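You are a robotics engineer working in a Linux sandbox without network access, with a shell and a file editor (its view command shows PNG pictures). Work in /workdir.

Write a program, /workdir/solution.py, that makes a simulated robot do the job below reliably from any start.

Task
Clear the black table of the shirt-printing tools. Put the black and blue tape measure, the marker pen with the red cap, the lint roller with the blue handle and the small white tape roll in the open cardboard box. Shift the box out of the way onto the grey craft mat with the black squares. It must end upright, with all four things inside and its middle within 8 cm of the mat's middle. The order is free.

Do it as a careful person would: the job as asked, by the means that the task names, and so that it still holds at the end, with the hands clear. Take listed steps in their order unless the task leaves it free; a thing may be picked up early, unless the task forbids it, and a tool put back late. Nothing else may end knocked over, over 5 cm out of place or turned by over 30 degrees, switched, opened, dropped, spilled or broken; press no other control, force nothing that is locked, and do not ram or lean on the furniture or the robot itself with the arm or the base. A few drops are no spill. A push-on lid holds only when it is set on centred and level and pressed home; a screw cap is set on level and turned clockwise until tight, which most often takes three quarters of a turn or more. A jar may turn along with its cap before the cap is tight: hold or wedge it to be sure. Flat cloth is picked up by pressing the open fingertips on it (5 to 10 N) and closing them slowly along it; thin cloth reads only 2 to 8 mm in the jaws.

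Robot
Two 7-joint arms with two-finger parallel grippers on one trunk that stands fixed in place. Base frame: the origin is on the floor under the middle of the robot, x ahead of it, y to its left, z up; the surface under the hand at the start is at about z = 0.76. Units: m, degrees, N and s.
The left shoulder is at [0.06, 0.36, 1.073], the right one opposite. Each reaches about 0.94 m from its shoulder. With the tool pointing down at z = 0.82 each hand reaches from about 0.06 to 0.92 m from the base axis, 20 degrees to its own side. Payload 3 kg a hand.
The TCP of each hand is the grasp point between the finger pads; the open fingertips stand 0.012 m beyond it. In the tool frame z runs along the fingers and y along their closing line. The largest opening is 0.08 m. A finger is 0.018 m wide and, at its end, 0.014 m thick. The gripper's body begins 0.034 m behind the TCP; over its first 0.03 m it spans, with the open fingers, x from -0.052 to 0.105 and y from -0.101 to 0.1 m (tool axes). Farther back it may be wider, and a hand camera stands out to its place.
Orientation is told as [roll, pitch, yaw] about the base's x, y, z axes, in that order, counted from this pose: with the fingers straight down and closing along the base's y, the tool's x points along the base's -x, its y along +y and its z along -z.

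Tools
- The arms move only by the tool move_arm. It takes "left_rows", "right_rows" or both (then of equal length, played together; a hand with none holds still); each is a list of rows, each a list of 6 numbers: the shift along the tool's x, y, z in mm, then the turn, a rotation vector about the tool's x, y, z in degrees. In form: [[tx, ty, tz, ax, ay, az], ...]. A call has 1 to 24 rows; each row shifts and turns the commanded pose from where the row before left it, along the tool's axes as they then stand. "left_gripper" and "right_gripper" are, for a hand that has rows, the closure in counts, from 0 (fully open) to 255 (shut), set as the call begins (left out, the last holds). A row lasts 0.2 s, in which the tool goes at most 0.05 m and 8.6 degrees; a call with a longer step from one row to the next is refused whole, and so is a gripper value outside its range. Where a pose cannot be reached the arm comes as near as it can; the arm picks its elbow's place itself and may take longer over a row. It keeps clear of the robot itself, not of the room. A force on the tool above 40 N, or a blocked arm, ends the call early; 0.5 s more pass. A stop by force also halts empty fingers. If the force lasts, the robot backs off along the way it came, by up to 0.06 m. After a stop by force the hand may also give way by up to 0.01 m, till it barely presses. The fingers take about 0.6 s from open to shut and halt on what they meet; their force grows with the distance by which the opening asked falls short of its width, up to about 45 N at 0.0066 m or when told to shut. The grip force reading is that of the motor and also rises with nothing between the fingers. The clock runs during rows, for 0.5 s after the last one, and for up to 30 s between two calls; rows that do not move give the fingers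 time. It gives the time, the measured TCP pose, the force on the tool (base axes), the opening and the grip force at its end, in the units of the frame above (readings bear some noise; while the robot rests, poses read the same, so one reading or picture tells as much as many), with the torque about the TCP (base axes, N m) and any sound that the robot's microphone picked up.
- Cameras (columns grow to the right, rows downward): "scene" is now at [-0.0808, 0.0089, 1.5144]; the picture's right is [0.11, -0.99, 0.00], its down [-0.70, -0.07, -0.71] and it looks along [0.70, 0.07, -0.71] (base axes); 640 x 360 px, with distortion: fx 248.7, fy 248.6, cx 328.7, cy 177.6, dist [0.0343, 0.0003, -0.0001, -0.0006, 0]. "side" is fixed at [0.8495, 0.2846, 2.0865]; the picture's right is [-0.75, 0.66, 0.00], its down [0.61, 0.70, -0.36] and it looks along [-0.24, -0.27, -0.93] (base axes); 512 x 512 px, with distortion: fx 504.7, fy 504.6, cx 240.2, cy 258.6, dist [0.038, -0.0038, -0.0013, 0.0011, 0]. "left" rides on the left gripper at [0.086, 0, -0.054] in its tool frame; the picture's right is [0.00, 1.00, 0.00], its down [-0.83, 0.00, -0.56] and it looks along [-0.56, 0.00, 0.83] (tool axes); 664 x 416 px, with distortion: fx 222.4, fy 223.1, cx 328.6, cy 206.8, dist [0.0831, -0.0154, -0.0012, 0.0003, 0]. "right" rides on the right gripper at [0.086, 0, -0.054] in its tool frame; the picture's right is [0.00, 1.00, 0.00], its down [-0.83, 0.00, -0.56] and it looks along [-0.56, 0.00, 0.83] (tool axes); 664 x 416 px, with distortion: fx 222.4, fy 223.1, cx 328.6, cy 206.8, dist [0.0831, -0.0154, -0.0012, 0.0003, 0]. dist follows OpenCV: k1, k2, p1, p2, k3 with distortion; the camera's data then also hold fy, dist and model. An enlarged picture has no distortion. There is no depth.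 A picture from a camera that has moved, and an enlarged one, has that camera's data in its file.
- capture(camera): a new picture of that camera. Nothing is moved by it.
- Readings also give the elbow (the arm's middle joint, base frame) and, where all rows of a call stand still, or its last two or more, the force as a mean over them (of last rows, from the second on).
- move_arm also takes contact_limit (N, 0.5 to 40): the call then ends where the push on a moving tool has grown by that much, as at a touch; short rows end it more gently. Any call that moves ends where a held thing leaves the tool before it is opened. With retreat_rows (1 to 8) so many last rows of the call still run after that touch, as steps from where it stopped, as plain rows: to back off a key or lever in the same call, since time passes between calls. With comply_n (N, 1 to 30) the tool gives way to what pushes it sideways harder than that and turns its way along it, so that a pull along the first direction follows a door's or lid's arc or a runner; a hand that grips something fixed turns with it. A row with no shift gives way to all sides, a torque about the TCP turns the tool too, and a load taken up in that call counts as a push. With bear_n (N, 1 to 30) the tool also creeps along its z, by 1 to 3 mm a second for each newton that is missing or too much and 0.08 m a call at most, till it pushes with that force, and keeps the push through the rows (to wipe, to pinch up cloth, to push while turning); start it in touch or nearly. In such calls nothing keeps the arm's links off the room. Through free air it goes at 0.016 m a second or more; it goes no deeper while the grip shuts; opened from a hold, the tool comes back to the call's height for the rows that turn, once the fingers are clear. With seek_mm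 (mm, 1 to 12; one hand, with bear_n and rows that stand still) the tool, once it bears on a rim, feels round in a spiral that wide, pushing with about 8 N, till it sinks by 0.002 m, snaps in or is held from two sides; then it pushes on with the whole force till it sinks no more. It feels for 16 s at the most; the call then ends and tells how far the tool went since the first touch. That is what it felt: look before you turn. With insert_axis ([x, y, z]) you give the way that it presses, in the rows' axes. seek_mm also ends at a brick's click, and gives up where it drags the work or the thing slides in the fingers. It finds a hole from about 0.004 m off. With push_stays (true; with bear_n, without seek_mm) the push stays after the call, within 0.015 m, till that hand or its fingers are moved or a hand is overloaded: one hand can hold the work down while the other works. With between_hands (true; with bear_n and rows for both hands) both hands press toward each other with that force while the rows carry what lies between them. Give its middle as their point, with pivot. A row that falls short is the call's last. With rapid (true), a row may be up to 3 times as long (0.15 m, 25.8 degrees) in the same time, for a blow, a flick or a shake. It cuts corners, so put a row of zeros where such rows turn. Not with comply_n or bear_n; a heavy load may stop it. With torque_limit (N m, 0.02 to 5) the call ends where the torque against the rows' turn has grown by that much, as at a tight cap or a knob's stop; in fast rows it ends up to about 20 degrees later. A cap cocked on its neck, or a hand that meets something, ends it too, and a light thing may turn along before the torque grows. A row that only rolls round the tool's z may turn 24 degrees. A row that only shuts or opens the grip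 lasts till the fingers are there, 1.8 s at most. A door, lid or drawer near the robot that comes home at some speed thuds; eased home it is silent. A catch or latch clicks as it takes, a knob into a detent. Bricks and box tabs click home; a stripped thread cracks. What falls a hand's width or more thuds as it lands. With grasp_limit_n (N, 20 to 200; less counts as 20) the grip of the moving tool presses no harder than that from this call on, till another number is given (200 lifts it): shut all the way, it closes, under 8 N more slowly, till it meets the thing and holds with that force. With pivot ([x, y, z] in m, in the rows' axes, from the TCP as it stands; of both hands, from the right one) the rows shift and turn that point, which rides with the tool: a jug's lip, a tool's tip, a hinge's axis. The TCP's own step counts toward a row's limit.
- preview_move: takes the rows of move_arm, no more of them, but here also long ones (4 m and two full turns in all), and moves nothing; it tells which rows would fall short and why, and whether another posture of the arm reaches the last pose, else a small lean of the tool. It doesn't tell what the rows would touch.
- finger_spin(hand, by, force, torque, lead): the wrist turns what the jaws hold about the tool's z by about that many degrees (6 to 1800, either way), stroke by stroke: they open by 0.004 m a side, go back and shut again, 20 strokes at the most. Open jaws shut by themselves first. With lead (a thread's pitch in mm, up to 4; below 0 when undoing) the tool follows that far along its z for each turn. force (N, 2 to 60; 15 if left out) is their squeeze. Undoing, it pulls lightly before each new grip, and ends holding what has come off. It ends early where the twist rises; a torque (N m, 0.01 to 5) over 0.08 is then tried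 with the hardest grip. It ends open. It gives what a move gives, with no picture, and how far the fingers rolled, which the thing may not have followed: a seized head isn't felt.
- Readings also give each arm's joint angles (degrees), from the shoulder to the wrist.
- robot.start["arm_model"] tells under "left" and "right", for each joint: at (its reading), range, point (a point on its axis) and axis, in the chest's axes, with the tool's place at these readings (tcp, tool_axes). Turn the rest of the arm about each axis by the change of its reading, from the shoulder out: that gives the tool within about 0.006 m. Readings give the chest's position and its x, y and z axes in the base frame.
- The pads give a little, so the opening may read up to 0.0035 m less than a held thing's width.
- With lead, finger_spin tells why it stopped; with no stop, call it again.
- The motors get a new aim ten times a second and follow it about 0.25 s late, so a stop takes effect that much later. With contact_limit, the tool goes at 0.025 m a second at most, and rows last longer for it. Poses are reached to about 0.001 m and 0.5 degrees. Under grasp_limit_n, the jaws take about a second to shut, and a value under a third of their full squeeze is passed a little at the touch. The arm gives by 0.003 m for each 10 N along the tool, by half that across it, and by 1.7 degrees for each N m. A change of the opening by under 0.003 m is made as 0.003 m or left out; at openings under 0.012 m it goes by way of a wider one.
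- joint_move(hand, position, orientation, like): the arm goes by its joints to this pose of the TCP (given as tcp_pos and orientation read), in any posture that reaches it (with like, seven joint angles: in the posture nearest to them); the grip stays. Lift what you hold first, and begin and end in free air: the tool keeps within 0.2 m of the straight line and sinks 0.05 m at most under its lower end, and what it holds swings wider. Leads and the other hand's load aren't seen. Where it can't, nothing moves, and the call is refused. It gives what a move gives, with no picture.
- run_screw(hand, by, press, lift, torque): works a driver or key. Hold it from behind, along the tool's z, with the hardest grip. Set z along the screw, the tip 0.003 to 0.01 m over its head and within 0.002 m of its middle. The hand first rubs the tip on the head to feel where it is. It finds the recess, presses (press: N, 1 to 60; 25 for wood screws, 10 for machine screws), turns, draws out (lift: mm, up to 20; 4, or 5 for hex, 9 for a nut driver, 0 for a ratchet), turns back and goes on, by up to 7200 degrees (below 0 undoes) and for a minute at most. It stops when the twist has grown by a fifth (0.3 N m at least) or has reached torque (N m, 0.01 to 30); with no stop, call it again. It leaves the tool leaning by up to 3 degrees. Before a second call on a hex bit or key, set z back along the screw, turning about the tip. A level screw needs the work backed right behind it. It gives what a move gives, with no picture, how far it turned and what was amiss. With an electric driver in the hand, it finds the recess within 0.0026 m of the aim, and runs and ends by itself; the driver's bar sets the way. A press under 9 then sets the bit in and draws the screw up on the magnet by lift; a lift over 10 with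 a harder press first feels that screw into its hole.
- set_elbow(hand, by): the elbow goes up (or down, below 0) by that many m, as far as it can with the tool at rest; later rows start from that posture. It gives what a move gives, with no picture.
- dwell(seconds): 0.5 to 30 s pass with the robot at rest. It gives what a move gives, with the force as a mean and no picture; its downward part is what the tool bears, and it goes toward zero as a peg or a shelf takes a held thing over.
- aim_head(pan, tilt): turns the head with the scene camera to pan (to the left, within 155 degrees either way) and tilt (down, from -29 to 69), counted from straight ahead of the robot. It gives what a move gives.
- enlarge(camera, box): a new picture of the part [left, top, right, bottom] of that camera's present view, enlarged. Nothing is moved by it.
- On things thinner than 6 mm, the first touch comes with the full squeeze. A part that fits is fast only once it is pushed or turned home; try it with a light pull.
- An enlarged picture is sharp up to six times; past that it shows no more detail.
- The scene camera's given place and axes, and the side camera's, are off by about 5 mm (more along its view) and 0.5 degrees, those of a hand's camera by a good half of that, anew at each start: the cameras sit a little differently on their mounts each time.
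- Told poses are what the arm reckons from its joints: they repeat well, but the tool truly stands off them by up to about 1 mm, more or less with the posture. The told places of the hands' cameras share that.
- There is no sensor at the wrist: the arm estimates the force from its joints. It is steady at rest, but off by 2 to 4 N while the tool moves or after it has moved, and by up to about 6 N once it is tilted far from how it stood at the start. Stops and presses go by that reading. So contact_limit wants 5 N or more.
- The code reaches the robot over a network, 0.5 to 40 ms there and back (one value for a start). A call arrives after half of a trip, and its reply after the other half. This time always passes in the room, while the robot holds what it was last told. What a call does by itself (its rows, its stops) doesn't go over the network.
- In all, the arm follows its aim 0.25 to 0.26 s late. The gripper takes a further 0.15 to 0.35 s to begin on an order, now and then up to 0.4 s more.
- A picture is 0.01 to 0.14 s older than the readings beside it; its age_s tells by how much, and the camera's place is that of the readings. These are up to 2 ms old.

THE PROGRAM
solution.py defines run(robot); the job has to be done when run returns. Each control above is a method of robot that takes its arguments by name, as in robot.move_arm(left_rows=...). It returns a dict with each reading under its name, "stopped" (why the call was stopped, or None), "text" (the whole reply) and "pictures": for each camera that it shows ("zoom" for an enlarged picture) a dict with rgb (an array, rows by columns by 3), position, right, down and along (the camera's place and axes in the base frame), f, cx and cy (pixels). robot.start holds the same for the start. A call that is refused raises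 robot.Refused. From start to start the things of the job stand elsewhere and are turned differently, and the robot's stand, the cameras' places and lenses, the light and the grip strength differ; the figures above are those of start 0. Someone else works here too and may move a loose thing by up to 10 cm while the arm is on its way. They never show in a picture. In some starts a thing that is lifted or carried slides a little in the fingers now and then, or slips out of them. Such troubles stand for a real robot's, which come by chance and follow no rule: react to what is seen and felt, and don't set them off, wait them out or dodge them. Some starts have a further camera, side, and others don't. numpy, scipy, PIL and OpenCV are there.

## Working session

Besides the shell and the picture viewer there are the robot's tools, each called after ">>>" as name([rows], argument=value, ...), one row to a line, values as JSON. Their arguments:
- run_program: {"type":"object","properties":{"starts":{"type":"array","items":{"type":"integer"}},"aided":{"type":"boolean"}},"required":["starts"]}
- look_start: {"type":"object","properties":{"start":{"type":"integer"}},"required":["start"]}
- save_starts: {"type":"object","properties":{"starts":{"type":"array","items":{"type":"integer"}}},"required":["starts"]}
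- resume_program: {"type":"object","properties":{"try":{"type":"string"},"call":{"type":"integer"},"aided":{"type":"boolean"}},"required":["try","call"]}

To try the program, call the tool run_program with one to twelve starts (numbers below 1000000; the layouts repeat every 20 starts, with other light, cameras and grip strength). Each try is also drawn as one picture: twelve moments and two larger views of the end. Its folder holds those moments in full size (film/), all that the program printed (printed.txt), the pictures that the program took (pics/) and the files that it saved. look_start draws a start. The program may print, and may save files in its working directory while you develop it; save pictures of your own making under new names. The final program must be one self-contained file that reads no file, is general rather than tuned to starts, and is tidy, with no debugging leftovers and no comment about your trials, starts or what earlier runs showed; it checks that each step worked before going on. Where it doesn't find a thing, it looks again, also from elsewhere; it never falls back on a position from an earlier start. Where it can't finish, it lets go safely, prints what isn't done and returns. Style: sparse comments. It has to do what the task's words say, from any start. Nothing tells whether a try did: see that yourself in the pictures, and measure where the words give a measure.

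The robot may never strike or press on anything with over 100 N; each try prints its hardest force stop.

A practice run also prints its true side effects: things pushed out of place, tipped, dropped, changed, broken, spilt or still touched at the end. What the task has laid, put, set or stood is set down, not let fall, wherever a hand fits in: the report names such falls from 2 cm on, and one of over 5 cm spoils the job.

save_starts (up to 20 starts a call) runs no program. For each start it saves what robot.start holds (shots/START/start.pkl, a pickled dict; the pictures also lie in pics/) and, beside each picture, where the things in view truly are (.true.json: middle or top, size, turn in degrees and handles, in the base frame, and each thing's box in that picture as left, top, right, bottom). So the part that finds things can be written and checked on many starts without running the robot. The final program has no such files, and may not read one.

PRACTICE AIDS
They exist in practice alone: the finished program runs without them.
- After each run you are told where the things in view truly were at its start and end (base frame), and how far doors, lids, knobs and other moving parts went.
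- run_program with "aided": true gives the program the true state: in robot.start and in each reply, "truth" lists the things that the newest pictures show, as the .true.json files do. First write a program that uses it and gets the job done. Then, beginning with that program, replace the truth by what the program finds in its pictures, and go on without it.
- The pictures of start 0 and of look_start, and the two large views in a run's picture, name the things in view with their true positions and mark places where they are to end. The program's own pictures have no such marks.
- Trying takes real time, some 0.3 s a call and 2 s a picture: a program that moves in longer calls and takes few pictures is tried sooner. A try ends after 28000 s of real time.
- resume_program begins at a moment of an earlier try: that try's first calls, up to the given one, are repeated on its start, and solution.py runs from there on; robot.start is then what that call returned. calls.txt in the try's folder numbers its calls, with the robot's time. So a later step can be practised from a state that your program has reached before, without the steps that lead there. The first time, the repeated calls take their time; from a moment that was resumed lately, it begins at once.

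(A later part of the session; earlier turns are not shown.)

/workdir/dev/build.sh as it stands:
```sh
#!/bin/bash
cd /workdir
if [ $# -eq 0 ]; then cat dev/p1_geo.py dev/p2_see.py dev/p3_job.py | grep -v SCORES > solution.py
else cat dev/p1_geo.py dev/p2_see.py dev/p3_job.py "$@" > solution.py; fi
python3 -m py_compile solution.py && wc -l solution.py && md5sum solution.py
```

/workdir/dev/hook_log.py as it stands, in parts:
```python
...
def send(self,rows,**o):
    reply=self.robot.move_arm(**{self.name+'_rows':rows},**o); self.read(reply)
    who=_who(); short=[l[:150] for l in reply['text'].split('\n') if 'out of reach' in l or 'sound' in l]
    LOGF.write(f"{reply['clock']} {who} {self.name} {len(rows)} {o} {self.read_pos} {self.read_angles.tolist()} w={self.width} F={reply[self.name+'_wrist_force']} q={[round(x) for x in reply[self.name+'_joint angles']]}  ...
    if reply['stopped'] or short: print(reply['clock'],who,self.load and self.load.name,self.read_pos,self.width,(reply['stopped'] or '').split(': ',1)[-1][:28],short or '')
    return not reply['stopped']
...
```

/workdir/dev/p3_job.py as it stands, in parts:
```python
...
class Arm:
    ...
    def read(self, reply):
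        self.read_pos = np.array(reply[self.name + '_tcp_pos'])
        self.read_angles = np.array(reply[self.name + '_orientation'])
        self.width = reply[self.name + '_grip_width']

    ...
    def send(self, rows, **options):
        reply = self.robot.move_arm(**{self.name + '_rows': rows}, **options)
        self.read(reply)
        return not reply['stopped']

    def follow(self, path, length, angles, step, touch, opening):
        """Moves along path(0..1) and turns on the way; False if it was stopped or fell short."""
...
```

```bash
cd /workdir && python3 - <<'EOF'
p='dev/p3_job.py'; s=open(p).read()
old="""        reply = self.robot.move_arm(**{self.name + '_rows': rows}, **options)
        self.read(reply)
        return not reply['stopped']
"""
new="""        reply = self.robot.move_arm(**{self.name + '_rows': rows}, **options)
        # If the load has slipped out, the fingers need a moment to shut and show it.
        self.read(self.robot.dwell(seconds=0.6) if reply['stopped'] and self.load else reply)
        return not reply['stopped']
"""
assert old in s; s=s.replace(old,new); open(p,'w').write(s)
p='dev/hook_log.py'; s=open(p).read()
old="**o); self.read(reply)"; assert old in s
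s=s.replace(old,"**o); self.read(self.robot.dwell(seconds=0.6) if reply['stopped'] and self.load else reply)"); open(p,'w').write(s)
EOF
bash dev/build.sh dev/hook_log.py; cat dev/hook_place.py; cat dev/t_things.py; cat dev/r_things.py; cat dev/mont.py
```

```text
1193 solution.py
f5601153c004555b87907030975e80c1  solution.py


# ======== dev experiment: lay things on the papers and take pictures
def lay(self,name,xy,turn):
    for _ in range(4):
        g=self.plan_grasp(name,self.left)
        if g is None: return
        if self.pick(name,g) and g.arm.still_holds():
            a=g.arm; g=a.load.grasp; yaw=a.wrist_yaw(at_height(xy,1),g.angles[2]+turn) or 0
            a.travel(at_height(xy,TRAVEL_Z),(0,0,yaw)); a.to_height(0.84); a.to_height(g.frame.p[2],step=0.005,touch=8)
            a.grip(g.opening); a.load=None; a.to_height(TRAVEL_Z)
        self.note_things(self.look_over(np.array(xy)),ORDER)
        if name in self.loose and flat_distance(self.loose[name].p,xy)<0.04: return
def do(self):
    self.find_mat(); self.find_box(); self.survey()
    self.note_things(self.bring_box(self.loading_spot([]),0.03),ORDER)
    rng=np.random.default_rng(int(self.robot.start['left_tcp_pos'][0]*1e4))
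    spots=[(-0.325,0.205),(-0.32,0.33),(-0.49,0.43),(-0.17,0.22),(-0.31,0.48)]
    for k in range(4):
        taken=[]
        for name in (RING,MARKER):
            for _ in range(200):
                xy=self.mat+spots[rng.choice(5,p=[.35,.3,.15,.12,.08])]+rng.uniform(-0.045,0.045,2)
                other=self.loose[MARKER if name==RING else RING].p
                if flat_distance(xy,other)>0.14 and gap_beside_box(self.box.p[:2],[np.array([[*xy,0,0.125]])])>0: break
            lay(self,name,xy,rng.uniform(-90,90))
        for p in (NEAR_TABLE[0],(0.6,0.45),self.box.p[:2]+(0,0.22)):
            self.note_things(self.look_over(np.array(p)),ORDER)
Job.do=do
import sys; sys.path.insert(0,'/workdir/dev')
import os; os.environ['OMP_NUM_THREADS']=os.environ['OPENBLAS_NUM_THREADS']='1'
from data import *
import pickle,time,multiprocessing as mp
cv2.setNumThreads(1)
S=module()
def expected(e):
    if not e['who'].startswith('sight'): return {}
    rng=np.random.default_rng(1)
    return {k:S.Pose(np.array(p)+[*rng.normal(0,0.004,2),0],np.array(R)) for k,(p,R) in e['loose'].items()}
def one(e):
    v=view_of(S,e); box=true_box(S,e)
    if box is None: return []
    t=time.time(); S.SCORES.clear(); seen=S.see_things(v,box,expected(e)); t=time.time()-t
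    hull=v.covered([S.box_body(box)]); opening=v.covered([box.apply(S.outline(S.BOX_INNER,0.16,1))])
    out=[]
    for n in S.ORDER:
        sc,P=S.SCORES.get(n,(0,None)); T=true_pose(S,e,n); vis=0; inb=False; ang=90
        if T is not None and T.p[2]<0.83:
            inb=bool(np.all(np.abs(box.inverse().apply(T.p)[:2])<S.BOX_INNER) and T.p[2]>0.772 and box.tilt<1)
            pts=T.apply(S.SPHERES[n][:,:3]); vis=float(v.sample(v.clear&(opening if inb else ~hull),pts[None]).mean())
            ang=np.degrees(np.arctan2(S.flat_distance(T.p,v.camera.p),v.camera.p[2]-0.76))
        out.append(dict(id=e['id'],who=e['who'],png=e['png'],name=n,score=float(sc),seen=n in seen,P=P and (P.p,P.R),T=T and (T.p,T.R),vis=vis,inb=inb,ang=ang,t=t,tcpz=e['tcp'][2]))
    return out
if __name__=='__main__':
    L=[e for p in sys.argv[1:] for e in shots(p)]
    with mp.Pool(2) as p: R=sum(p.map(one,L,chunksize=4),[])
    pickle.dump(R,open('/tmp/things.pkl','wb'))
import pickle,numpy as np,sys
R=pickle.load(open('/tmp/things.pkl','rb')); np.set_printoptions(precision=2,suppress=True,linewidth=200)
print('time',np.percentile([r['t'] for r in R],[50,90,100]))
def hd(v): return np.degrees(np.arctan2(v[1],v[0]))
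for r in R:
    r['d']=np.hypot(*(r['P'][0]-r['T'][0])[:2])*1000 if r['P'] and r['T'] else 999
    r['dy']=0; r['st']=True
    if r['P'] and r['T']:
        a,b=r['P'][1],r['T'][1]; r['st']=abs(abs(a[2,2])-abs(b[2,2]))<0.5
        per={'white tape roll':1e-3 if abs(b[2,2])>.5 else 180,'tape measure':180 if abs(b[2,2])>.5 else 90}.get(r['name'],360)
        r['dy']=abs((hd(a[:,0])-hd(b[:,0])+per/2)%per-per/2)
for n in dict.fromkeys(r['name'] for r in R):
    print('==',n)
    for inb in (False,True):
        G=[r for r in R if r['name']==n and r['vis']>0.85 and r['ang']<55 and r['inb']==inb]
        ok=[r for r in G if r['d']<15 and r['st']]
        if not ok: continue
        print(' inbox' if inb else ' table',len(G),'located',len(ok),'accepted',sum(r['seen'] for r in ok),'score',np.percentile([r['score'] for r in ok],[0,2,10,50]),'d',np.percentile([r['d'] for r in ok],[50,90,100]),'yaw',np.percentile([r['dy'] for r in ok],[50,90,100]))
        if len(sys.argv)>1+inb: print('    missed',[(r['id'],round(r['score'],2),round(r['d']),round(r['ang'])) for r in G if not(r['d']<15 and r['st'] and r['seen'])][:20])
    F=sorted([r for r in R if r['name']==n and r['P'] and (r['d']>=15 or not r['st'] or r['dy']>15)],key=lambda r:-r['score'])
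    print('  false',[(r['id'],round(r['score'],2),round(r['d']),round(r['dy']),round(r['vis'],1),'in' if r['inb'] else '', '' if r['st'] else 'stance') for r in F[:10]])
import sys,cv2,numpy as np
out=sys.argv[1]; cols=int(sys.argv[2]); fs=sys.argv[3:]
import os
W=int(os.environ.get('W',664));H=int(W*416/664)
ims=[]
for f in fs:
    im=cv2.imread(f); k=min(W/im.shape[1],H/im.shape[0]); im=cv2.resize(im,None,fx=k,fy=k,interpolation=cv2.INTER_AREA if k<1 else cv2.INTER_CUBIC)
    c=np.zeros((H,W,3),np.uint8); c[:im.shape[0],:im.shape[1]]=im[:H,:W]
    cv2.putText(c,'/'.join(f.split('/')[-3:]).replace('pics/','').replace('.png',''),(3,14),0,0.45,(0,255,0),1); ims.append(c)
while len(ims)%cols: ims.append(np.zeros((H,W,3),np.uint8))
cv2.imwrite(out,np.vstack([np.hstack(ims[i:i+cols]) for i in range(0,len(ims),cols)]))
```

>>> run_program(starts=[52,53,54,55,56,57,58,59,60,61,62,63], aided=true)

```text
start 52: the program ran to its end; ended at 345 s after 177 calls; force stops 0; side effects: none; picture: runs/018_start52/film.png
truly, at the start (base frame, m): tape measure middle [0.403, -0.149, 0.793], turned -125.0 degrees; open cardboard box middle [0.495, 0.111, 0.85], turned -90.0 degrees; marker pen middle [0.323, 0.246, 0.769], turned 39.0 degrees; lint roller middle [0.268, 0.05, 0.786], turned -90.0 degrees; white tape roll middle [0.39, 0.113, 0.769], turned -25.0 degrees; craft mat middle [0.89, 0.14, 0.761], turned -90.0 degrees
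truly, at the end (base frame, m): tape measure middle [0.861, 0.128, 0.801], turned 0.0 degrees; open cardboard box middle [0.898, 0.143, 0.842], turned -90.0 degrees; marker pen middle [0.92, 0.069, 0.776], turned 2.0 degrees; lint roller middle [0.894, 0.185, 0.794], turned -44.0 degrees; white tape roll middle [0.95, 0.24, 0.777], turned -20.0 degrees; craft mat middle [0.89, 0.14, 0.761], turned -90.0 degrees; blank fabric patch middle [0.4, 0.57, 0.761], its own corners [[0.357, 0.612, 0.761], [0.363, 0.522, 0.761], [0.443, 0.528, 0.761], [0.437, 0.618, 0.761]], 100% lying open; flower transfer middle [0.57, 0.47, 0.76], its own corners [[0.515, 0.514, 0.76], [0.526, 0.415, 0.76], [0.625, 0.425, 0.76], [0.615, 0.525, 0.76]], 100% lying open; wave transfer middle [0.565, 0.345, 0.76], its own corners [[0.52, 0.399, 0.76], [0.511, 0.299, 0.76], [0.611, 0.291, 0.76], [0.619, 0.39, 0.76]], 100% lying open
truly, parts that move: sticky roll turns from 0 (shut) to 360 (open) degrees: 0 at the start, -9 to 0 on the way, -9 at the end
43.9 carry_box<bring_box None [0.5233 0.021  0.8999] 0.0134 the force on the tool change 
91.3 lower_into_box<set_down white tape roll [0.6499 0.0456 0.7831] 0.049 the force on the tool change 
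180.2 swing<stow lint roller [0.3432 0.0085 1.0217] 0.0 the held thing left the tool 
223.7 lower_into_box<set_down lint roller [0.6279 0.0486 0.7959] 0.0507 the force on the tool change

start 53: the program ran to its end; ended at 325 s after 161 calls; force stops 0; side effects: none; picture: runs/018_start53/film.png
truly, at the start (base frame, m): tape measure middle [0.318, -0.208, 0.793], turned 44.0 degrees; open cardboard box middle [0.487, 0.008, 0.84], turned -90.0 degrees; marker pen middle [0.375, 0.367, 0.769], turned 174.0 degrees; lint roller middle [0.267, -0.05, 0.786], turned -90.0 degrees; white tape roll middle [0.28, 0.127, 0.769], turned 125.0 degrees; craft mat middle [0.89, 0.04, 0.761], turned -90.0 degrees
truly, at the end (base frame, m): tape measure middle [0.829, 0.033, 0.801], turned 180.0 degrees; open cardboard box middle [0.878, 0.045, 0.842], turned -90.0 degrees; marker pen middle [0.901, -0.028, 0.776], turned -180.0 degrees; lint roller middle [0.875, 0.082, 0.794], turned -47.0 degrees; white tape roll middle [0.937, 0.139, 0.777], turned 127.0 degrees; craft mat middle [0.89, 0.04, 0.761], turned -90.0 degrees; blank fabric patch middle [0.4, 0.47, 0.761], its own corners [[0.357, 0.512, 0.761], [0.363, 0.422, 0.761], [0.443, 0.428, 0.761], [0.437, 0.518, 0.761]], 100% lying open; flower transfer middle [0.57, 0.37, 0.76], its own corners [[0.515, 0.414, 0.76], [0.526, 0.315, 0.76], [0.625, 0.325, 0.76], [0.615, 0.425, 0.76]], 100% lying open
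truly, parts that move: sticky roll turns from 0 (shut) to 360 (open) degrees: 0 at the start, -0.3 to 0 on the way, -0.3 at the end
261.8 lower_into_box<set_down tape measure [0.5835 0.0071 0.8159] 0.032 the force on the tool change

start 54: the program ran to its end; ended at 367 s after 185 calls; force stops 0; side effects: none; picture: runs/018_start54/film.png
truly, at the start (base frame, m): tape measure middle [0.446, -0.116, 0.793], turned 126.0 degrees; open cardboard box middle [0.538, 0.109, 0.85], turned -90.0 degrees; marker pen middle [0.453, 0.198, 0.769], turned -124.0 degrees; lint roller middle [0.318, 0.05, 0.786], turned -90.0 degrees; white tape roll middle [0.351, 0.273, 0.769], turned 25.0 degrees; craft mat middle [0.94, 0.14, 0.761], turned -90.0 degrees
truly, at the end (base frame, m): tape measure middle [0.882, 0.133, 0.801], turned -30.0 degrees; open cardboard box middle [0.914, 0.151, 0.842], turned -90.0 degrees; lint roller middle [0.912, 0.195, 0.794], turned -41.0 degrees; white tape roll middle [0.969, 0.247, 0.777], turned 24.0 degrees; craft mat middle [0.94, 0.14, 0.761], turned -90.0 degrees; blank fabric patch middle [0.45, 0.57, 0.761], its own corners [[0.407, 0.612, 0.761], [0.413, 0.522, 0.761], [0.493, 0.528, 0.761], [0.487, 0.618, 0.761]], 100% lying open
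truly, parts that move: sticky roll turns from 0 (shut) to 360 (open) degrees: 0 at the start, -4.7 to 0.2 on the way, -4.4 at the end
look 0 find_mat<<module> BOX 0.67 [59.  -3.2]
53.4 carry_box<bring_box None [0.5709 0.0203 0.8975] 0.0144 the force on the tool change 
104.6 lower_into_box<set_down white tape roll [0.6945 0.0405 0.7908] 0.0483 the force on the tool change 
176.2 lower_into_box<set_down marker pen [0.707  0.0019 0.7852] 0.017 the force on the tool change 
284.1 lower_into_box<set_down tape measure [ 0.6444 -0.0041  0.8124] 0.032 the force on the tool change 
339.0 carry_box<bring_box None [0.8176 0.1542 0.8983] 0.0147 the force on the tool change

start 55: the program ran to its end; ended at 398 s after 206 calls; force stops 0; side effects: none; picture: runs/018_start55/film.png
truly, at the start (base frame, m): tape measure middle [0.353, -0.244, 0.793], turned -64.0 degrees; open cardboard box middle [0.54, 0.163, 0.849], turned -90.0 degrees; marker pen middle [0.405, 0.334, 0.769], turned -54.0 degrees; lint roller middle [0.318, 0.1, 0.786], turned -90.0 degrees; white tape roll middle [0.429, 0.53, 0.769], turned 9.0 degrees; craft mat middle [0.94, 0.19, 0.761], turned -90.0 degrees
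truly, at the end (base frame, m): tape measure middle [0.886, 0.192, 0.804], turned -140.0 degrees; open cardboard box middle [0.925, 0.198, 0.842], turned -90.0 degrees; marker pen middle [0.898, 0.258, 0.776], turned -146.0 degrees; lint roller middle [0.937, 0.17, 0.799], turned -136.0 degrees; white tape roll middle [0.951, 0.198, 0.777], turned -7.0 degrees; craft mat middle [0.94, 0.19, 0.761], turned -90.0 degrees; blank fabric patch middle [0.45, 0.62, 0.761], its own corners [[0.407, 0.662, 0.761], [0.413, 0.572, 0.761], [0.493, 0.578, 0.761], [0.487, 0.668, 0.761]], 100% lying open
truly, parts that move: sticky roll turns from 0 (shut) to 360 (open) degrees: 0 at the start, -0.5 to 21.4 on the way, 7.1 at the end
42.1 carry_box<bring_box None [0.5056 0.0955 0.9286] 0.007 the force on the tool change 
98.7 pick<load_next white tape roll [0.4313 0.5297 0.9991] 0.0 the held thing left the tool 
123.6 lower_into_box<set_down white tape roll [0.6963 0.0111 1.0632] 0.0 the held thing left the tool 
146.1 pick<load_next marker pen [0.4167 0.3229 0.9426] 0.0 the held thing left the tool 
227.5 lower_into_box<set_down lint roller [ 0.6781 -0.0177  0.7975] 0.0507 the force on the tool change 
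272.2 swing<stow tape measure [ 0.4497 -0.2419  1.023 ] 0.0 the held thing left the tool 
317.9 lower_into_box<set_down tape measure [0.6518 0.0167 0.8305] 0.0319 the force on the tool change 
320.4 lower_into_box<set_down tape measure [0.6517 0.0169 0.8306] 0.0319 the force on the tool change

start 56: the program ran to its end; ended at 334 s after 172 calls; force stops 0; side effects: none; picture: runs/018_start56/film.png
truly, at the start (base frame, m): tape measure middle [0.304, -0.371, 0.793], turned 43.0 degrees; open cardboard box middle [0.486, 0.103, 0.85], turned -90.0 degrees; marker pen middle [0.384, 0.406, 0.769], turned -72.0 degrees; lint roller middle [0.268, 0.05, 0.786], turned -90.0 degrees; white tape roll middle [0.422, 0.23, 0.769], turned -31.0 degrees; craft mat middle [0.89, 0.14, 0.761], turned -90.0 degrees
truly, at the end (base frame, m): tape measure middle [0.846, 0.13, 0.801], turned 180.0 degrees; open cardboard box middle [0.895, 0.143, 0.842], turned -90.0 degrees; marker pen middle [0.917, 0.07, 0.776], turned 1.0 degrees; lint roller middle [0.889, 0.18, 0.794], turned -46.0 degrees; white tape roll middle [0.945, 0.238, 0.777], turned -44.0 degrees; craft mat middle [0.89, 0.14, 0.761], turned -90.0 degrees; blank fabric patch middle [0.4, 0.57, 0.761], its own corners [[0.357, 0.612, 0.761], [0.363, 0.522, 0.761], [0.443, 0.528, 0.761], [0.437, 0.618, 0.761]], 100% lying open; flower transfer middle [0.57, 0.47, 0.76], its own corners [[0.515, 0.514, 0.76], [0.526, 0.415, 0.76], [0.625, 0.425, 0.76], [0.615, 0.525, 0.76]], 100% lying open; wave transfer middle [0.565, 0.345, 0.76], its own corners [[0.52, 0.399, 0.76], [0.511, 0.299, 0.76], [0.611, 0.291, 0.76], [0.619, 0.39, 0.76]], 100% lying open
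truly, parts that move: sticky roll turns from 0 (shut) to 360 (open) degrees: 0 at the start, -0.2 to 0 on the way, -0.2 at the end
47.1 take_box<bring_box None [0.343  0.0526 0.8966] 0.07 the force on the tool change 
106.2 lower_into_box<set_down white tape roll [0.6484 0.0446 0.7835] 0.0492 the force on the tool change 
271.6 lower_into_box<set_down tape measure [0.5864 0.0045 0.8177] 0.032 the force on the tool change

start 57: the program ran to its end; ended at 327 s after 162 calls; force stops 0; side effects: none; picture: runs/018_start57/film.png
truly, at the start (base frame, m): tape measure middle [0.393, -0.202, 0.793], turned 141.0 degrees; open cardboard box middle [0.484, 0.011, 0.849], turned -91.0 degrees; marker pen middle [0.354, 0.141, 0.77], turned 2.0 degrees; lint roller middle [0.268, -0.05, 0.786], turned -90.0 degrees; white tape roll middle [0.369, 0.313, 0.769], turned 169.0 degrees; craft mat middle [0.89, 0.04, 0.761], turned -90.0 degrees
truly, at the end (base frame, m): tape measure middle [0.833, 0.03, 0.801], turned -3.0 degrees; open cardboard box middle [0.877, 0.043, 0.842], turned -90.0 degrees; marker pen middle [0.898, -0.03, 0.776], turned 1.0 degrees; lint roller middle [0.878, 0.08, 0.794], turned -47.0 degrees; white tape roll middle [0.935, 0.133, 0.777], turned 175.0 degrees; craft mat middle [0.89, 0.04, 0.761], turned -90.0 degrees; blank fabric patch middle [0.4, 0.47, 0.761], its own corners [[0.357, 0.512, 0.761], [0.363, 0.422, 0.761], [0.443, 0.428, 0.761], [0.437, 0.518, 0.761]], 100% lying open; flower transfer middle [0.57, 0.37, 0.76], its own corners [[0.515, 0.414, 0.76], [0.526, 0.315, 0.76], [0.625, 0.326, 0.76], [0.614, 0.425, 0.76]], 100% lying open
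truly, parts that move: sticky roll turns from 0 (shut) to 360 (open) degrees: 0 at the start, -0.2 to 0 on the way, -0.2 at the end

start 58: the program ran to its end; ended at 328 s after 163 calls; force stops 0; side effects: none; picture: runs/018_start58/film.png
truly, at the start (base frame, m): tape measure middle [0.399, -0.191, 0.793], turned -63.0 degrees; open cardboard box middle [0.496, 0.009, 0.85], turned -89.0 degrees; marker pen middle [0.362, 0.042, 0.769], turned -12.0 degrees; lint roller middle [0.267, -0.05, 0.786], turned -90.0 degrees; white tape roll middle [0.411, 0.319, 0.769], turned -130.0 degrees; craft mat middle [0.89, 0.04, 0.761], turned -90.0 degrees
truly, at the end (base frame, m): tape measure middle [0.84, 0.036, 0.801], turned 0.0 degrees; open cardboard box middle [0.878, 0.049, 0.842], turned -90.0 degrees; marker pen middle [0.902, -0.022, 0.776], turned -179.0 degrees; lint roller middle [0.877, 0.089, 0.794], turned -46.0 degrees; white tape roll middle [0.936, 0.143, 0.777], turned -132.0 degrees; craft mat middle [0.89, 0.04, 0.761], turned -90.0 degrees; blank fabric patch middle [0.4, 0.47, 0.761], its own corners [[0.357, 0.512, 0.761], [0.363, 0.422, 0.761], [0.443, 0.428, 0.761], [0.437, 0.518, 0.761]], 100% lying open; flower transfer middle [0.57, 0.37, 0.76], its own corners [[0.515, 0.414, 0.76], [0.526, 0.315, 0.76], [0.625, 0.325, 0.76], [0.615, 0.425, 0.76]], 100% lying open
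truly, parts that move: sticky roll turns from 0 (shut) to 360 (open) degrees: 0 at the start, -0.2 to 0 on the way, -0.2 at the end
look 0 find_mat<<module> BOX 0.09 [387.9 399.6]

start 59: the program ran to its end; ended at 328 s after 160 calls; force stops 0; side effects: none; picture: runs/018_start59/film.png
truly, at the start (base frame, m): tape measure middle [0.389, -0.185, 0.793], turned -167.0 degrees; open cardboard box middle [0.537, 0.158, 0.84], turned -90.0 degrees; marker pen middle [0.36, 0.372, 0.769], turned -58.0 degrees; lint roller middle [0.318, 0.1, 0.786], turned -90.0 degrees; white tape roll middle [0.338, 0.553, 0.769], turned 158.0 degrees; craft mat middle [0.94, 0.19, 0.761], turned -90.0 degrees
truly, at the end (base frame, m): tape measure middle [0.89, 0.179, 0.801], turned 0.0 degrees; open cardboard box middle [0.926, 0.194, 0.842], turned -90.0 degrees; marker pen middle [0.949, 0.121, 0.776], turned 6.0 degrees; lint roller middle [0.926, 0.233, 0.794], turned -47.0 degrees; white tape roll middle [0.987, 0.286, 0.777], turned 150.0 degrees; craft mat middle [0.94, 0.19, 0.761], turned -90.0 degrees; blank fabric patch middle [0.45, 0.62, 0.761], its own corners [[0.407, 0.662, 0.761], [0.413, 0.572, 0.761], [0.493, 0.578, 0.761], [0.487, 0.668, 0.761]], 100% lying open
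truly, parts that move: sticky roll turns from 0 (shut) to 360 (open) degrees: 0 at the start, -0.6 to 0 on the way, -0.6 at the end

start 60: the program ran to its end; ended at 392 s after 200 calls; force stops 0; side effects: none; picture: runs/018_start60/film.png
truly, at the start (base frame, m): tape measure middle [0.348, -0.264, 0.793], turned 29.0 degrees; open cardboard box middle [0.49, 0.06, 0.849], turned -92.0 degrees; marker pen middle [0.358, 0.167, 0.768], turned -167.0 degrees; lint roller middle [0.268, 0.0, 0.786], turned -90.0 degrees; white tape roll middle [0.415, 0.264, 0.769], turned 135.0 degrees; craft mat middle [0.89, 0.09, 0.761], turned -90.0 degrees
truly, at the end (base frame, m): tape measure middle [0.843, 0.075, 0.801], turned -180.0 degrees; open cardboard box middle [0.895, 0.089, 0.842], turned -90.0 degrees; marker pen middle [0.915, 0.01, 0.776], turned 180.0 degrees; lint roller middle [0.888, 0.126, 0.794], turned -46.0 degrees; white tape roll middle [0.949, 0.184, 0.777], turned 130.0 degrees; craft mat middle [0.89, 0.09, 0.761], turned -90.0 degrees; blank fabric patch middle [0.4, 0.52, 0.761], its own corners [[0.357, 0.562, 0.761], [0.363, 0.472, 0.761], [0.443, 0.478, 0.761], [0.437, 0.568, 0.761]], 100% lying open; flower transfer middle [0.57, 0.42, 0.76], its own corners [[0.515, 0.464, 0.76], [0.526, 0.365, 0.76], [0.625, 0.375, 0.76], [0.615, 0.475, 0.76]], 100% lying open
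truly, parts that move: sticky roll turns from 0 (shut) to 360 (open) degrees: 0 at the start, -1.2 to 0 on the way, -1.2 at the end
185.2 pick<load_next lint roller [ 0.2663 -0.0117  0.9095] 0.0 the held thing left the tool 
look 18 stow<load_next BOX 1.0 [-8.5 11.4]
206.7 pick<load_next lint roller [0.2834 0.0067 0.8934] 0.0 the held thing left the tool 
289.8 pick<load_next tape measure [ 0.3522 -0.261   0.8801] 0.0 the held thing left the tool 
328.3 lower_into_box<set_down tape measure [0.5922 0.0052 0.815 ] 0.032 the force on the tool change 
376.2 carry_box<bring_box None [0.7981 0.0929 0.8996] 0.0141 the force on the tool change

start 61: the program ran to its end; ended at 321 s after 161 calls; force stops 0; side effects: none; picture: runs/018_start61/film.png
truly, at the start (base frame, m): tape measure middle [0.375, -0.245, 0.793], turned 14.0 degrees; open cardboard box middle [0.546, 0.16, 0.85], turned -88.0 degrees; marker pen middle [0.342, 0.496, 0.769], turned 148.0 degrees; lint roller middle [0.318, 0.1, 0.786], turned -90.0 degrees; white tape roll middle [0.445, 0.178, 0.769], turned 31.0 degrees; craft mat middle [0.94, 0.19, 0.761], turned -90.0 degrees; wave transfer middle [0.615, 0.395, 0.76], its own corners [[0.57, 0.449, 0.76], [0.561, 0.35, 0.76], [0.66, 0.341, 0.76], [0.669, 0.44, 0.76]], 100% lying open
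truly, at the end (base frame, m): tape measure middle [0.89, 0.179, 0.801], turned 0.0 degrees; open cardboard box middle [0.927, 0.193, 0.842], turned -90.0 degrees; marker pen middle [0.948, 0.12, 0.776], turned 179.0 degrees; lint roller middle [0.927, 0.234, 0.794], turned -46.0 degrees; white tape roll middle [0.986, 0.286, 0.777], turned 22.0 degrees; craft mat middle [0.94, 0.19, 0.761], turned -90.0 degrees; blank fabric patch middle [0.45, 0.62, 0.761], its own corners [[0.407, 0.662, 0.761], [0.413, 0.572, 0.761], [0.493, 0.578, 0.761], [0.487, 0.668, 0.761]], 100% lying open
truly, parts that move: sticky roll turns from 0 (shut) to 360 (open) degrees: 0 at the start, -1.1 to 0 on the way, -1.1 at the end
148.3 lower_into_box<set_down marker pen [0.7189 0.0014 0.7826] 0.016 the force on the tool change

start 62: the program ran to its end; ended at 335 s after 170 calls; force stops 0; side effects: none; picture: runs/018_start62/film.png
truly, at the start (base frame, m): tape measure middle [0.308, -0.414, 0.793], turned 176.0 degrees; open cardboard box middle [0.487, 0.008, 0.84], turned -90.0 degrees; marker pen middle [0.305, 0.142, 0.769], turned 87.0 degrees; lint roller middle [0.267, -0.05, 0.786], turned -90.0 degrees; white tape roll middle [0.268, 0.325, 0.769], turned 62.0 degrees; craft mat middle [0.89, 0.04, 0.761], turned -90.0 degrees
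truly, at the end (base frame, m): tape measure middle [0.829, 0.036, 0.801], turned 0.0 degrees; open cardboard box middle [0.878, 0.046, 0.842], turned -90.0 degrees; marker pen middle [0.9, -0.026, 0.776], turned -180.0 degrees; lint roller middle [0.873, 0.082, 0.794], turned -47.0 degrees; white tape roll middle [0.938, 0.135, 0.777], turned 46.0 degrees; craft mat middle [0.89, 0.04, 0.761], turned -90.0 degrees; blank fabric patch middle [0.4, 0.47, 0.761], its own corners [[0.357, 0.512, 0.761], [0.363, 0.422, 0.761], [0.443, 0.428, 0.761], [0.437, 0.518, 0.761]], 100% lying open; flower transfer middle [0.57, 0.37, 0.76], its own corners [[0.515, 0.414, 0.76], [0.526, 0.315, 0.76], [0.625, 0.325, 0.76], [0.615, 0.425, 0.76]], 100% lying open
truly, parts that move: sticky roll turns from 0 (shut) to 360 (open) degrees: 0 at the start, -0.5 to 0 on the way, -0.5 at the end
90.8 lower_into_box<set_down white tape roll [0.6483 0.0455 0.7954] 0.0493 the force on the tool change 
93.5 lower_into_box<set_down white tape roll [0.6481 0.0459 0.7931] 0.0493 the force on the tool change 
260.8 lower_into_box<set_down tape measure [0.5888 0.0093 0.8196] 0.032 the force on the tool change 
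315.6 swing<look_over None [0.7848 0.047  1.0337] 0.0799  ['left hand out of reach, approached as far as the arm can: row 5 (row 5: the arm is stretched; short by 0.008 m and 7.0 degrees)']

start 63: the program ran to its end; ended at 1165 s after 568 calls; force stops 0; side effects: none; picture: runs/018_start63/film.png
truly, at the start (base frame, m): tape measure middle [0.389, -0.259, 0.793], turned -19.0 degrees; open cardboard box middle [0.487, 0.108, 0.84], turned -90.0 degrees; marker pen middle [0.341, 0.153, 0.769], turned -63.0 degrees; lint roller middle [0.268, 0.05, 0.786], turned -90.0 degrees; white tape roll middle [0.382, 0.324, 0.769], turned 66.0 degrees; craft mat middle [0.89, 0.14, 0.761], turned -90.0 degrees
truly, at the end (base frame, m): tape measure middle [0.387, -0.204, 0.776], turned -17.0 degrees; open cardboard box middle [0.899, 0.144, 0.842], turned -90.0 degrees; marker pen middle [0.92, 0.141, 0.778], turned 2.0 degrees; lint roller middle [0.894, 0.12, 0.794], turned -46.0 degrees; white tape roll middle [0.892, 0.194, 0.777], turned 57.0 degrees; craft mat middle [0.89, 0.14, 0.761], turned -90.0 degrees; blank fabric patch middle [0.4, 0.57, 0.761], its own corners [[0.357, 0.612, 0.761], [0.363, 0.522, 0.761], [0.443, 0.528, 0.761], [0.437, 0.618, 0.761]], 100% lying open; flower transfer middle [0.57, 0.47, 0.76], its own corners [[0.515, 0.514, 0.76], [0.526, 0.415, 0.76], [0.625, 0.425, 0.76], [0.615, 0.525, 0.76]], 100% lying open; wave transfer middle [0.565, 0.345, 0.76], its own corners [[0.52, 0.399, 0.76], [0.511, 0.299, 0.76], [0.611, 0.291, 0.76], [0.619, 0.39, 0.76]], 100% lying open
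truly, parts that move: sticky roll turns from 0 (shut) to 360 (open) degrees: 0 at the start, -0.6 to 0.1 on the way, 0.1 at the end
80.7 swing<stow white tape roll [0.524  0.2135 1.0387] 0.0 the held thing left the tool 
104.0 swing<stow white tape roll [0.6397 0.0296 1.0683] 0.0 the held thing left the tool 
147.0 sweep<set_down None [0.6434 0.0404 0.798 ] 0.0 the force on the tool change 
188.8 lower_into_box<set_down lint roller [ 0.6298 -0.0118  0.7976] 0.0505 the force on the tool change 
235.5 pick<load_next tape measure [ 0.3822 -0.2543  0.8999] 0.0 the held thing left the tool 
256.9 pick<load_next tape measure [ 0.377  -0.2546  0.9555] 0.0 the held thing left the tool 
614.4 carry_box<bring_box None [0.5299 0.0217 0.9194] 0.0093 the force on the tool change 
1110.6 carry_box<bring_box None [0.53   0.0205 0.9167] 0.0099 the force on the tool change 
look 155 WRONG tape m 0.80* d93
Not done: the tape measure is not in the box
```

View /workdir/runs/018_start63/film.png

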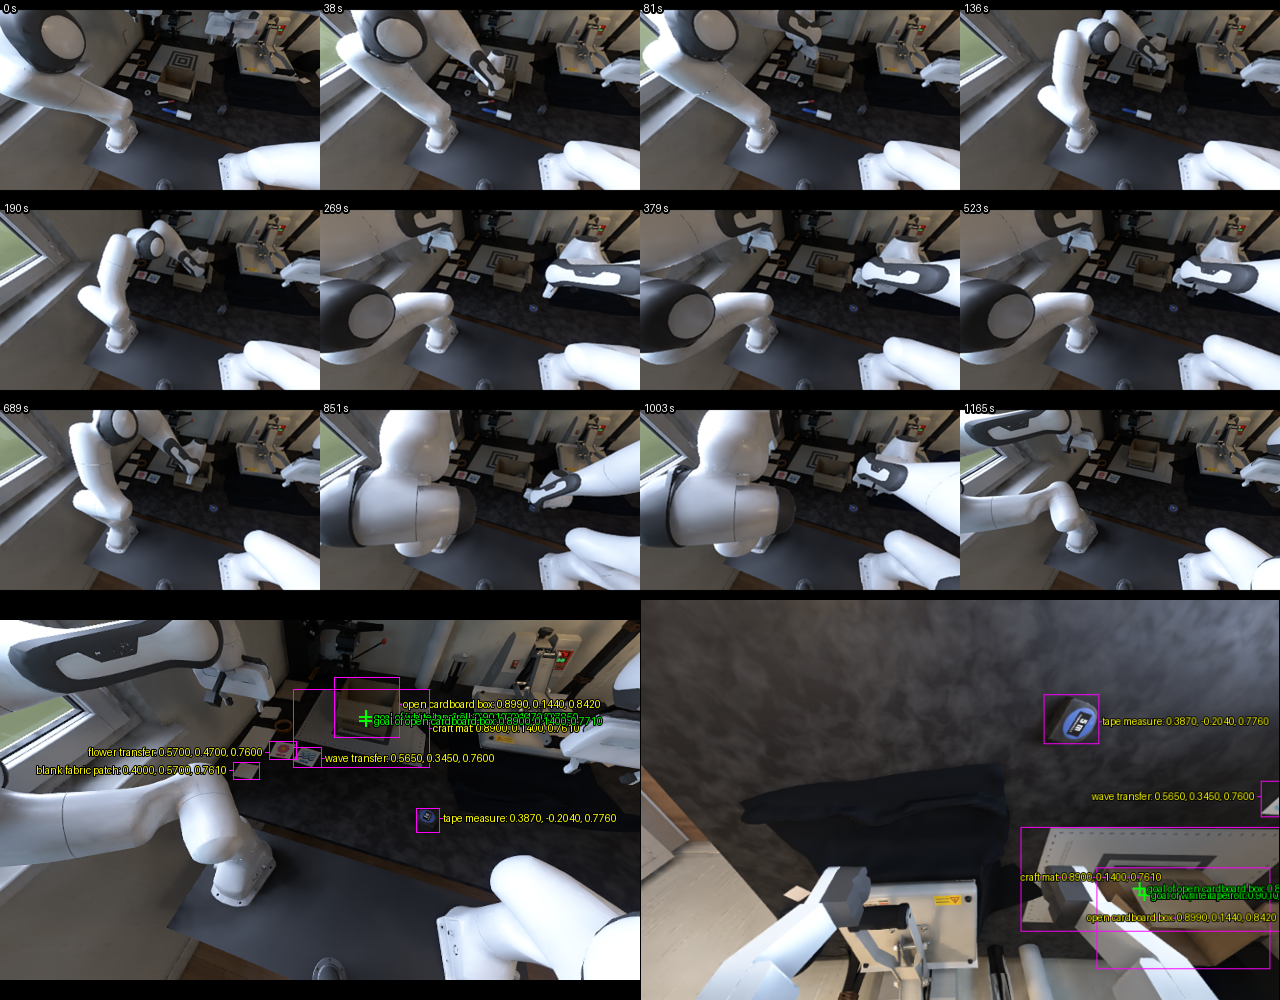

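View /workdir/runs/018_start54/film.png

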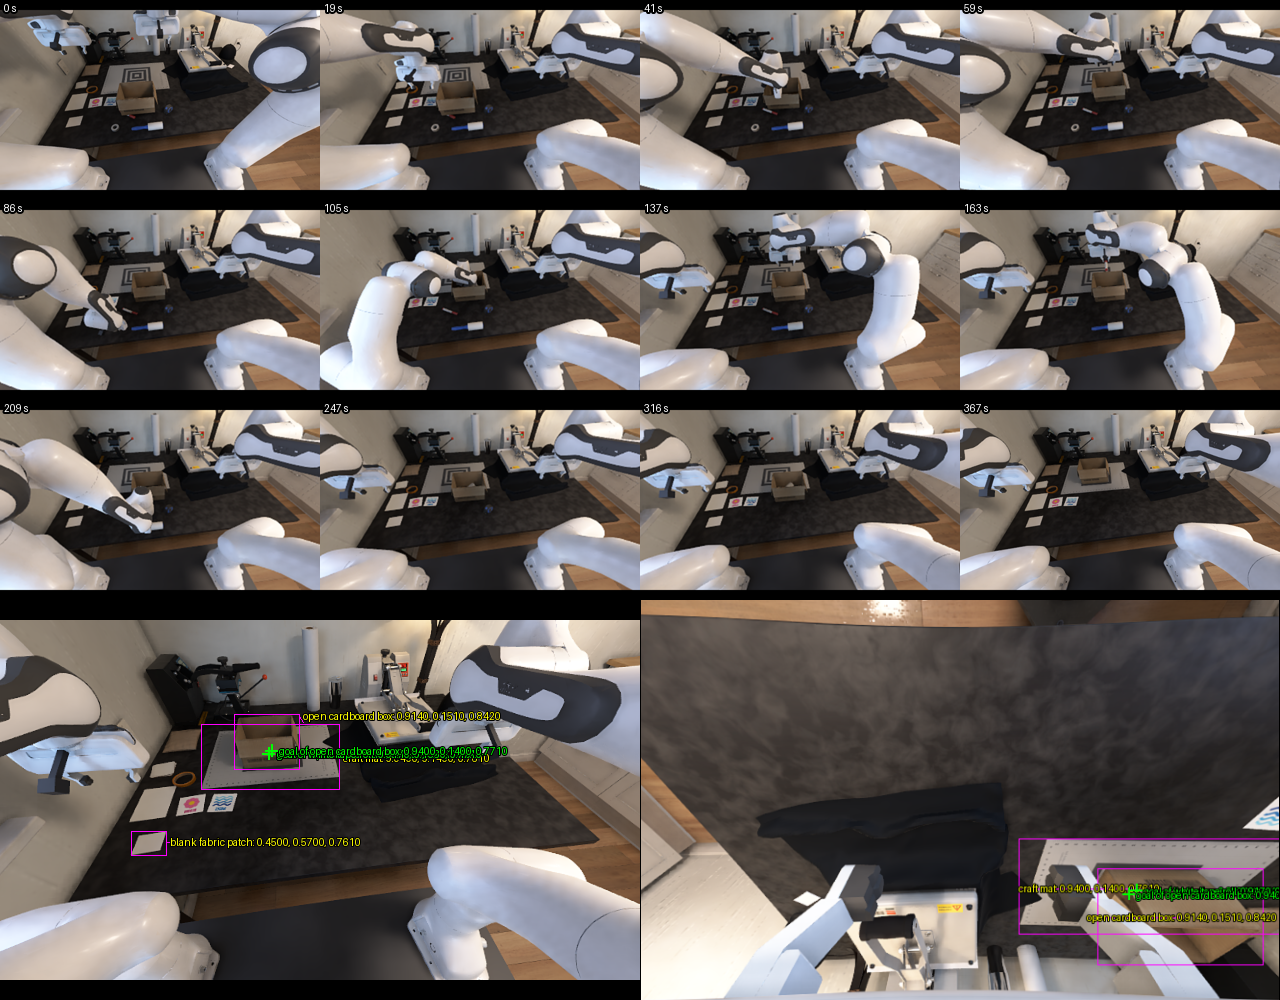

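```bash
cd /workdir; cat dev/brief.sh; grep -A2 "look #" runs/018_start63/moves.txt | grep -v "^--" | grep "look\|tape m" | sed -n '40,130p' | cut -c1-150
```

```text
#!/bin/bash
# compact log: looks, grips, stops
grep -v "^[0-9.]* \(sweep\|set_down\|swing<park\)" runs/$1/moves.txt | sed -e 's/F=\[[^]]*\] //' -e 's/q=\[[^]]*\] //' -e "s/{[^}]*}//" -e 's/stopped in row [0-9]* ([a-z]* hand)//' | awk -v a=${2:-0} -v b=${3:-9999} '/^[0-9]/{t=$1} t>=a&&t<=b' | cut -c1-135
   look #22 adjust_camera<pick
   look #23 adjust_camera<pick
   look #24 sight_grasp<pick
      white  0.55 d223 | marker 0.00 d-1 | lint r 0.00 d-1 | tape m 1.04* d0
   look #25 sight_grasp<pick
      white  0.46 d398 | marker 0.00 d-1 | lint r 0.00 d-1 | tape m 0.94* d3
   look #26 stow<load_next
      white  0.45 d409 | marker 0.00 d-1 | lint r 0.32 d456 | tape m 0.83* d2
   look #27 sight_grasp<pick
      white  0.62 d224 | marker 0.00 d-1 | lint r 0.00 d-1 | tape m 1.03* d1
   look #28 sight_grasp<pick
      white  0.42 d403 | marker 0.00 d-1 | lint r 0.00 d-1 | tape m 0.97* d4
   look #29 stow<load_next
      white  0.43 d225 | marker 0.00 d-1 | lint r 0.31 d455 | tape m 0.85* d3
   look #30 sight_grasp<pick
      white  0.41 d219 | marker 0.00 d-1 | lint r 0.00 d-1 | tape m 0.95* d3
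   look #31 sight_grasp<pick
      white  0.43 d351 | marker 0.00 d-1 | lint r 0.00 d-1 | tape m 0.88* d4
   look #32 sight_grasp<pick
      white  0.30 d705 | marker 0.00 d-1 | lint r 0.28 d566 | tape m 0.91* d4
   look #33 sight_grasp<pick
      white  0.00 d-1 | marker 0.00 d-1 | lint r 0.00 d-1 | tape m 0.90* d3
   look #34 sight_grasp<pick
      white  0.46 d225 | marker 0.00 d-1 | lint r 0.00 d-1 | tape m 0.92* d4
   look #35 sight_grasp<pick
      white  0.28 d354 | marker 0.00 d-1 | lint r 0.00 d-1 | tape m 0.94* d4
   look #36 sight_grasp<pick
      white  0.45 d226 | marker 0.00 d-1 | lint r 0.00 d-1 | tape m 0.92* d3
   look #37 sight_grasp<pick
      white  0.28 d354 | marker 0.00 d-1 | lint r 0.00 d-1 | tape m 0.94* d4
   look #38 sight_grasp<pick
      white  0.48 d224 | marker 0.00 d-1 | lint r 0.00 d-1 | tape m 0.91* d4
   look #39 sight_grasp<pick
      white  0.28 d354 | marker 0.00 d-1 | lint r 0.00 d-1 | tape m 0.94* d4
   look #40 sight_grasp<pick
      white  0.43 d224 | marker 0.00 d-1 | lint r 0.00 d-1 | tape m 0.92* d4
   look #41 sight_grasp<pick
      white  0.28 d354 | marker 0.00 d-1 | lint r 0.00 d-1 | tape m 0.94* d4
   look #42 sight_grasp<pick
      white  0.43 d226 | marker 0.00 d-1 | lint r 0.00 d-1 | tape m 0.92* d3
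   look #43 sight_grasp<pick
      white  0.27 d356 | marker 0.00 d-1 | lint r 0.00 d-1 | tape m 0.94* d4
   look #44 sight_grasp<pick
      white  0.47 d225 | marker 0.00 d-1 | lint r 0.00 d-1 | tape m 0.92* d4
   look #45 sight_grasp<pick
      white  0.28 d354 | marker 0.00 d-1 | lint r 0.00 d-1 | tape m 0.94* d4
   look #46 sight_grasp<pick
      white  0.44 d224 | marker 0.00 d-1 | lint r 0.00 d-1 | tape m 0.92* d4
   look #47 sight_grasp<pick
      white  0.29 d354 | marker 0.00 d-1 | lint r 0.00 d-1 | tape m 0.94* d4
   look #48 sight_grasp<pick
      white  0.41 d224 | marker 0.00 d-1 | lint r 0.00 d-1 | tape m 0.92* d3
   look #49 sight_grasp<pick
      white  0.26 d355 | marker 0.00 d-1 | lint r 0.00 d-1 | tape m 0.94* d4
   look #50 sight_grasp<pick
      white  0.45 d226 | marker 0.00 d-1 | lint r 0.00 d-1 | tape m 0.92* d4
   look #51 sight_grasp<pick
      white  0.29 d354 | marker 0.00 d-1 | lint r 0.00 d-1 | tape m 0.93* d4
   look #52 sight_grasp<pick
      white  0.46 d224 | marker 0.00 d-1 | lint r 0.00 d-1 | tape m 0.91* d4
   look #53 sight_grasp<pick
      white  0.28 d354 | marker 0.00 d-1 | lint r 0.00 d-1 | tape m 0.93* d4
   look #54 sight_grasp<pick
      white  0.46 d225 | marker 0.00 d-1 | lint r 0.00 d-1 | tape m 0.91* d3
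   look #55 sight_grasp<pick
      white  0.28 d354 | marker 0.00 d-1 | lint r 0.00 d-1 | tape m 0.94* d4
   look #56 sight_grasp<pick
      white  0.40 d225 | marker 0.00 d-1 | lint r 0.00 d-1 | tape m 0.92* d3
   look #57 sight_grasp<pick
      white  0.00 d-1 | marker 0.00 d-1 | lint r 0.00 d-1 | tape m 0.90* d3
   look #58 sight_grasp<pick
      white  0.45 d224 | marker 0.00 d-1 | lint r 0.00 d-1 | tape m 0.92* d3
   look #59 sight_grasp<pick
      white  0.27 d355 | marker 0.00 d-1 | lint r 0.00 d-1 | tape m 0.94* d4
   look #60 sight_grasp<pick
      white  0.46 d223 | marker 0.00 d-1 | lint r 0.00 d-1 | tape m 0.91* d3
   look #61 sight_grasp<pick
      white  0.29 d355 | marker 0.00 d-1 | lint r 0.00 d-1 | tape m 0.94* d4
   look #62 sight_grasp<pick
      white  0.44 d225 | marker 0.00 d-1 | lint r 0.00 d-1 | tape m 0.92* d3
   look #63 sight_grasp<pick
      white  0.28 d354 | marker 0.00 d-1 | lint r 0.00 d-1 | tape m 0.94* d4
   look #64 sight_grasp<pick
      white  0.43 d223 | marker 0.00 d-1 | lint r 0.00 d-1 | tape m 0.91* d3
   look #65 sight_grasp<pick
      white  0.29 d354 | marker 0.00 d-1 | lint r 0.00 d-1 | tape m 0.94* d4
   look #66 sight_grasp<pick
      white  0.46 d223 | marker 0.00 d-1 | lint r 0.00 d-1 | tape m 0.91* d4
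   look #67 sight_grasp<pick
      white  0.29 d354 | marker 0.00 d-1 | lint r 0.00 d-1 | tape m 0.94* d4
   look #68 sight_grasp<pick
```

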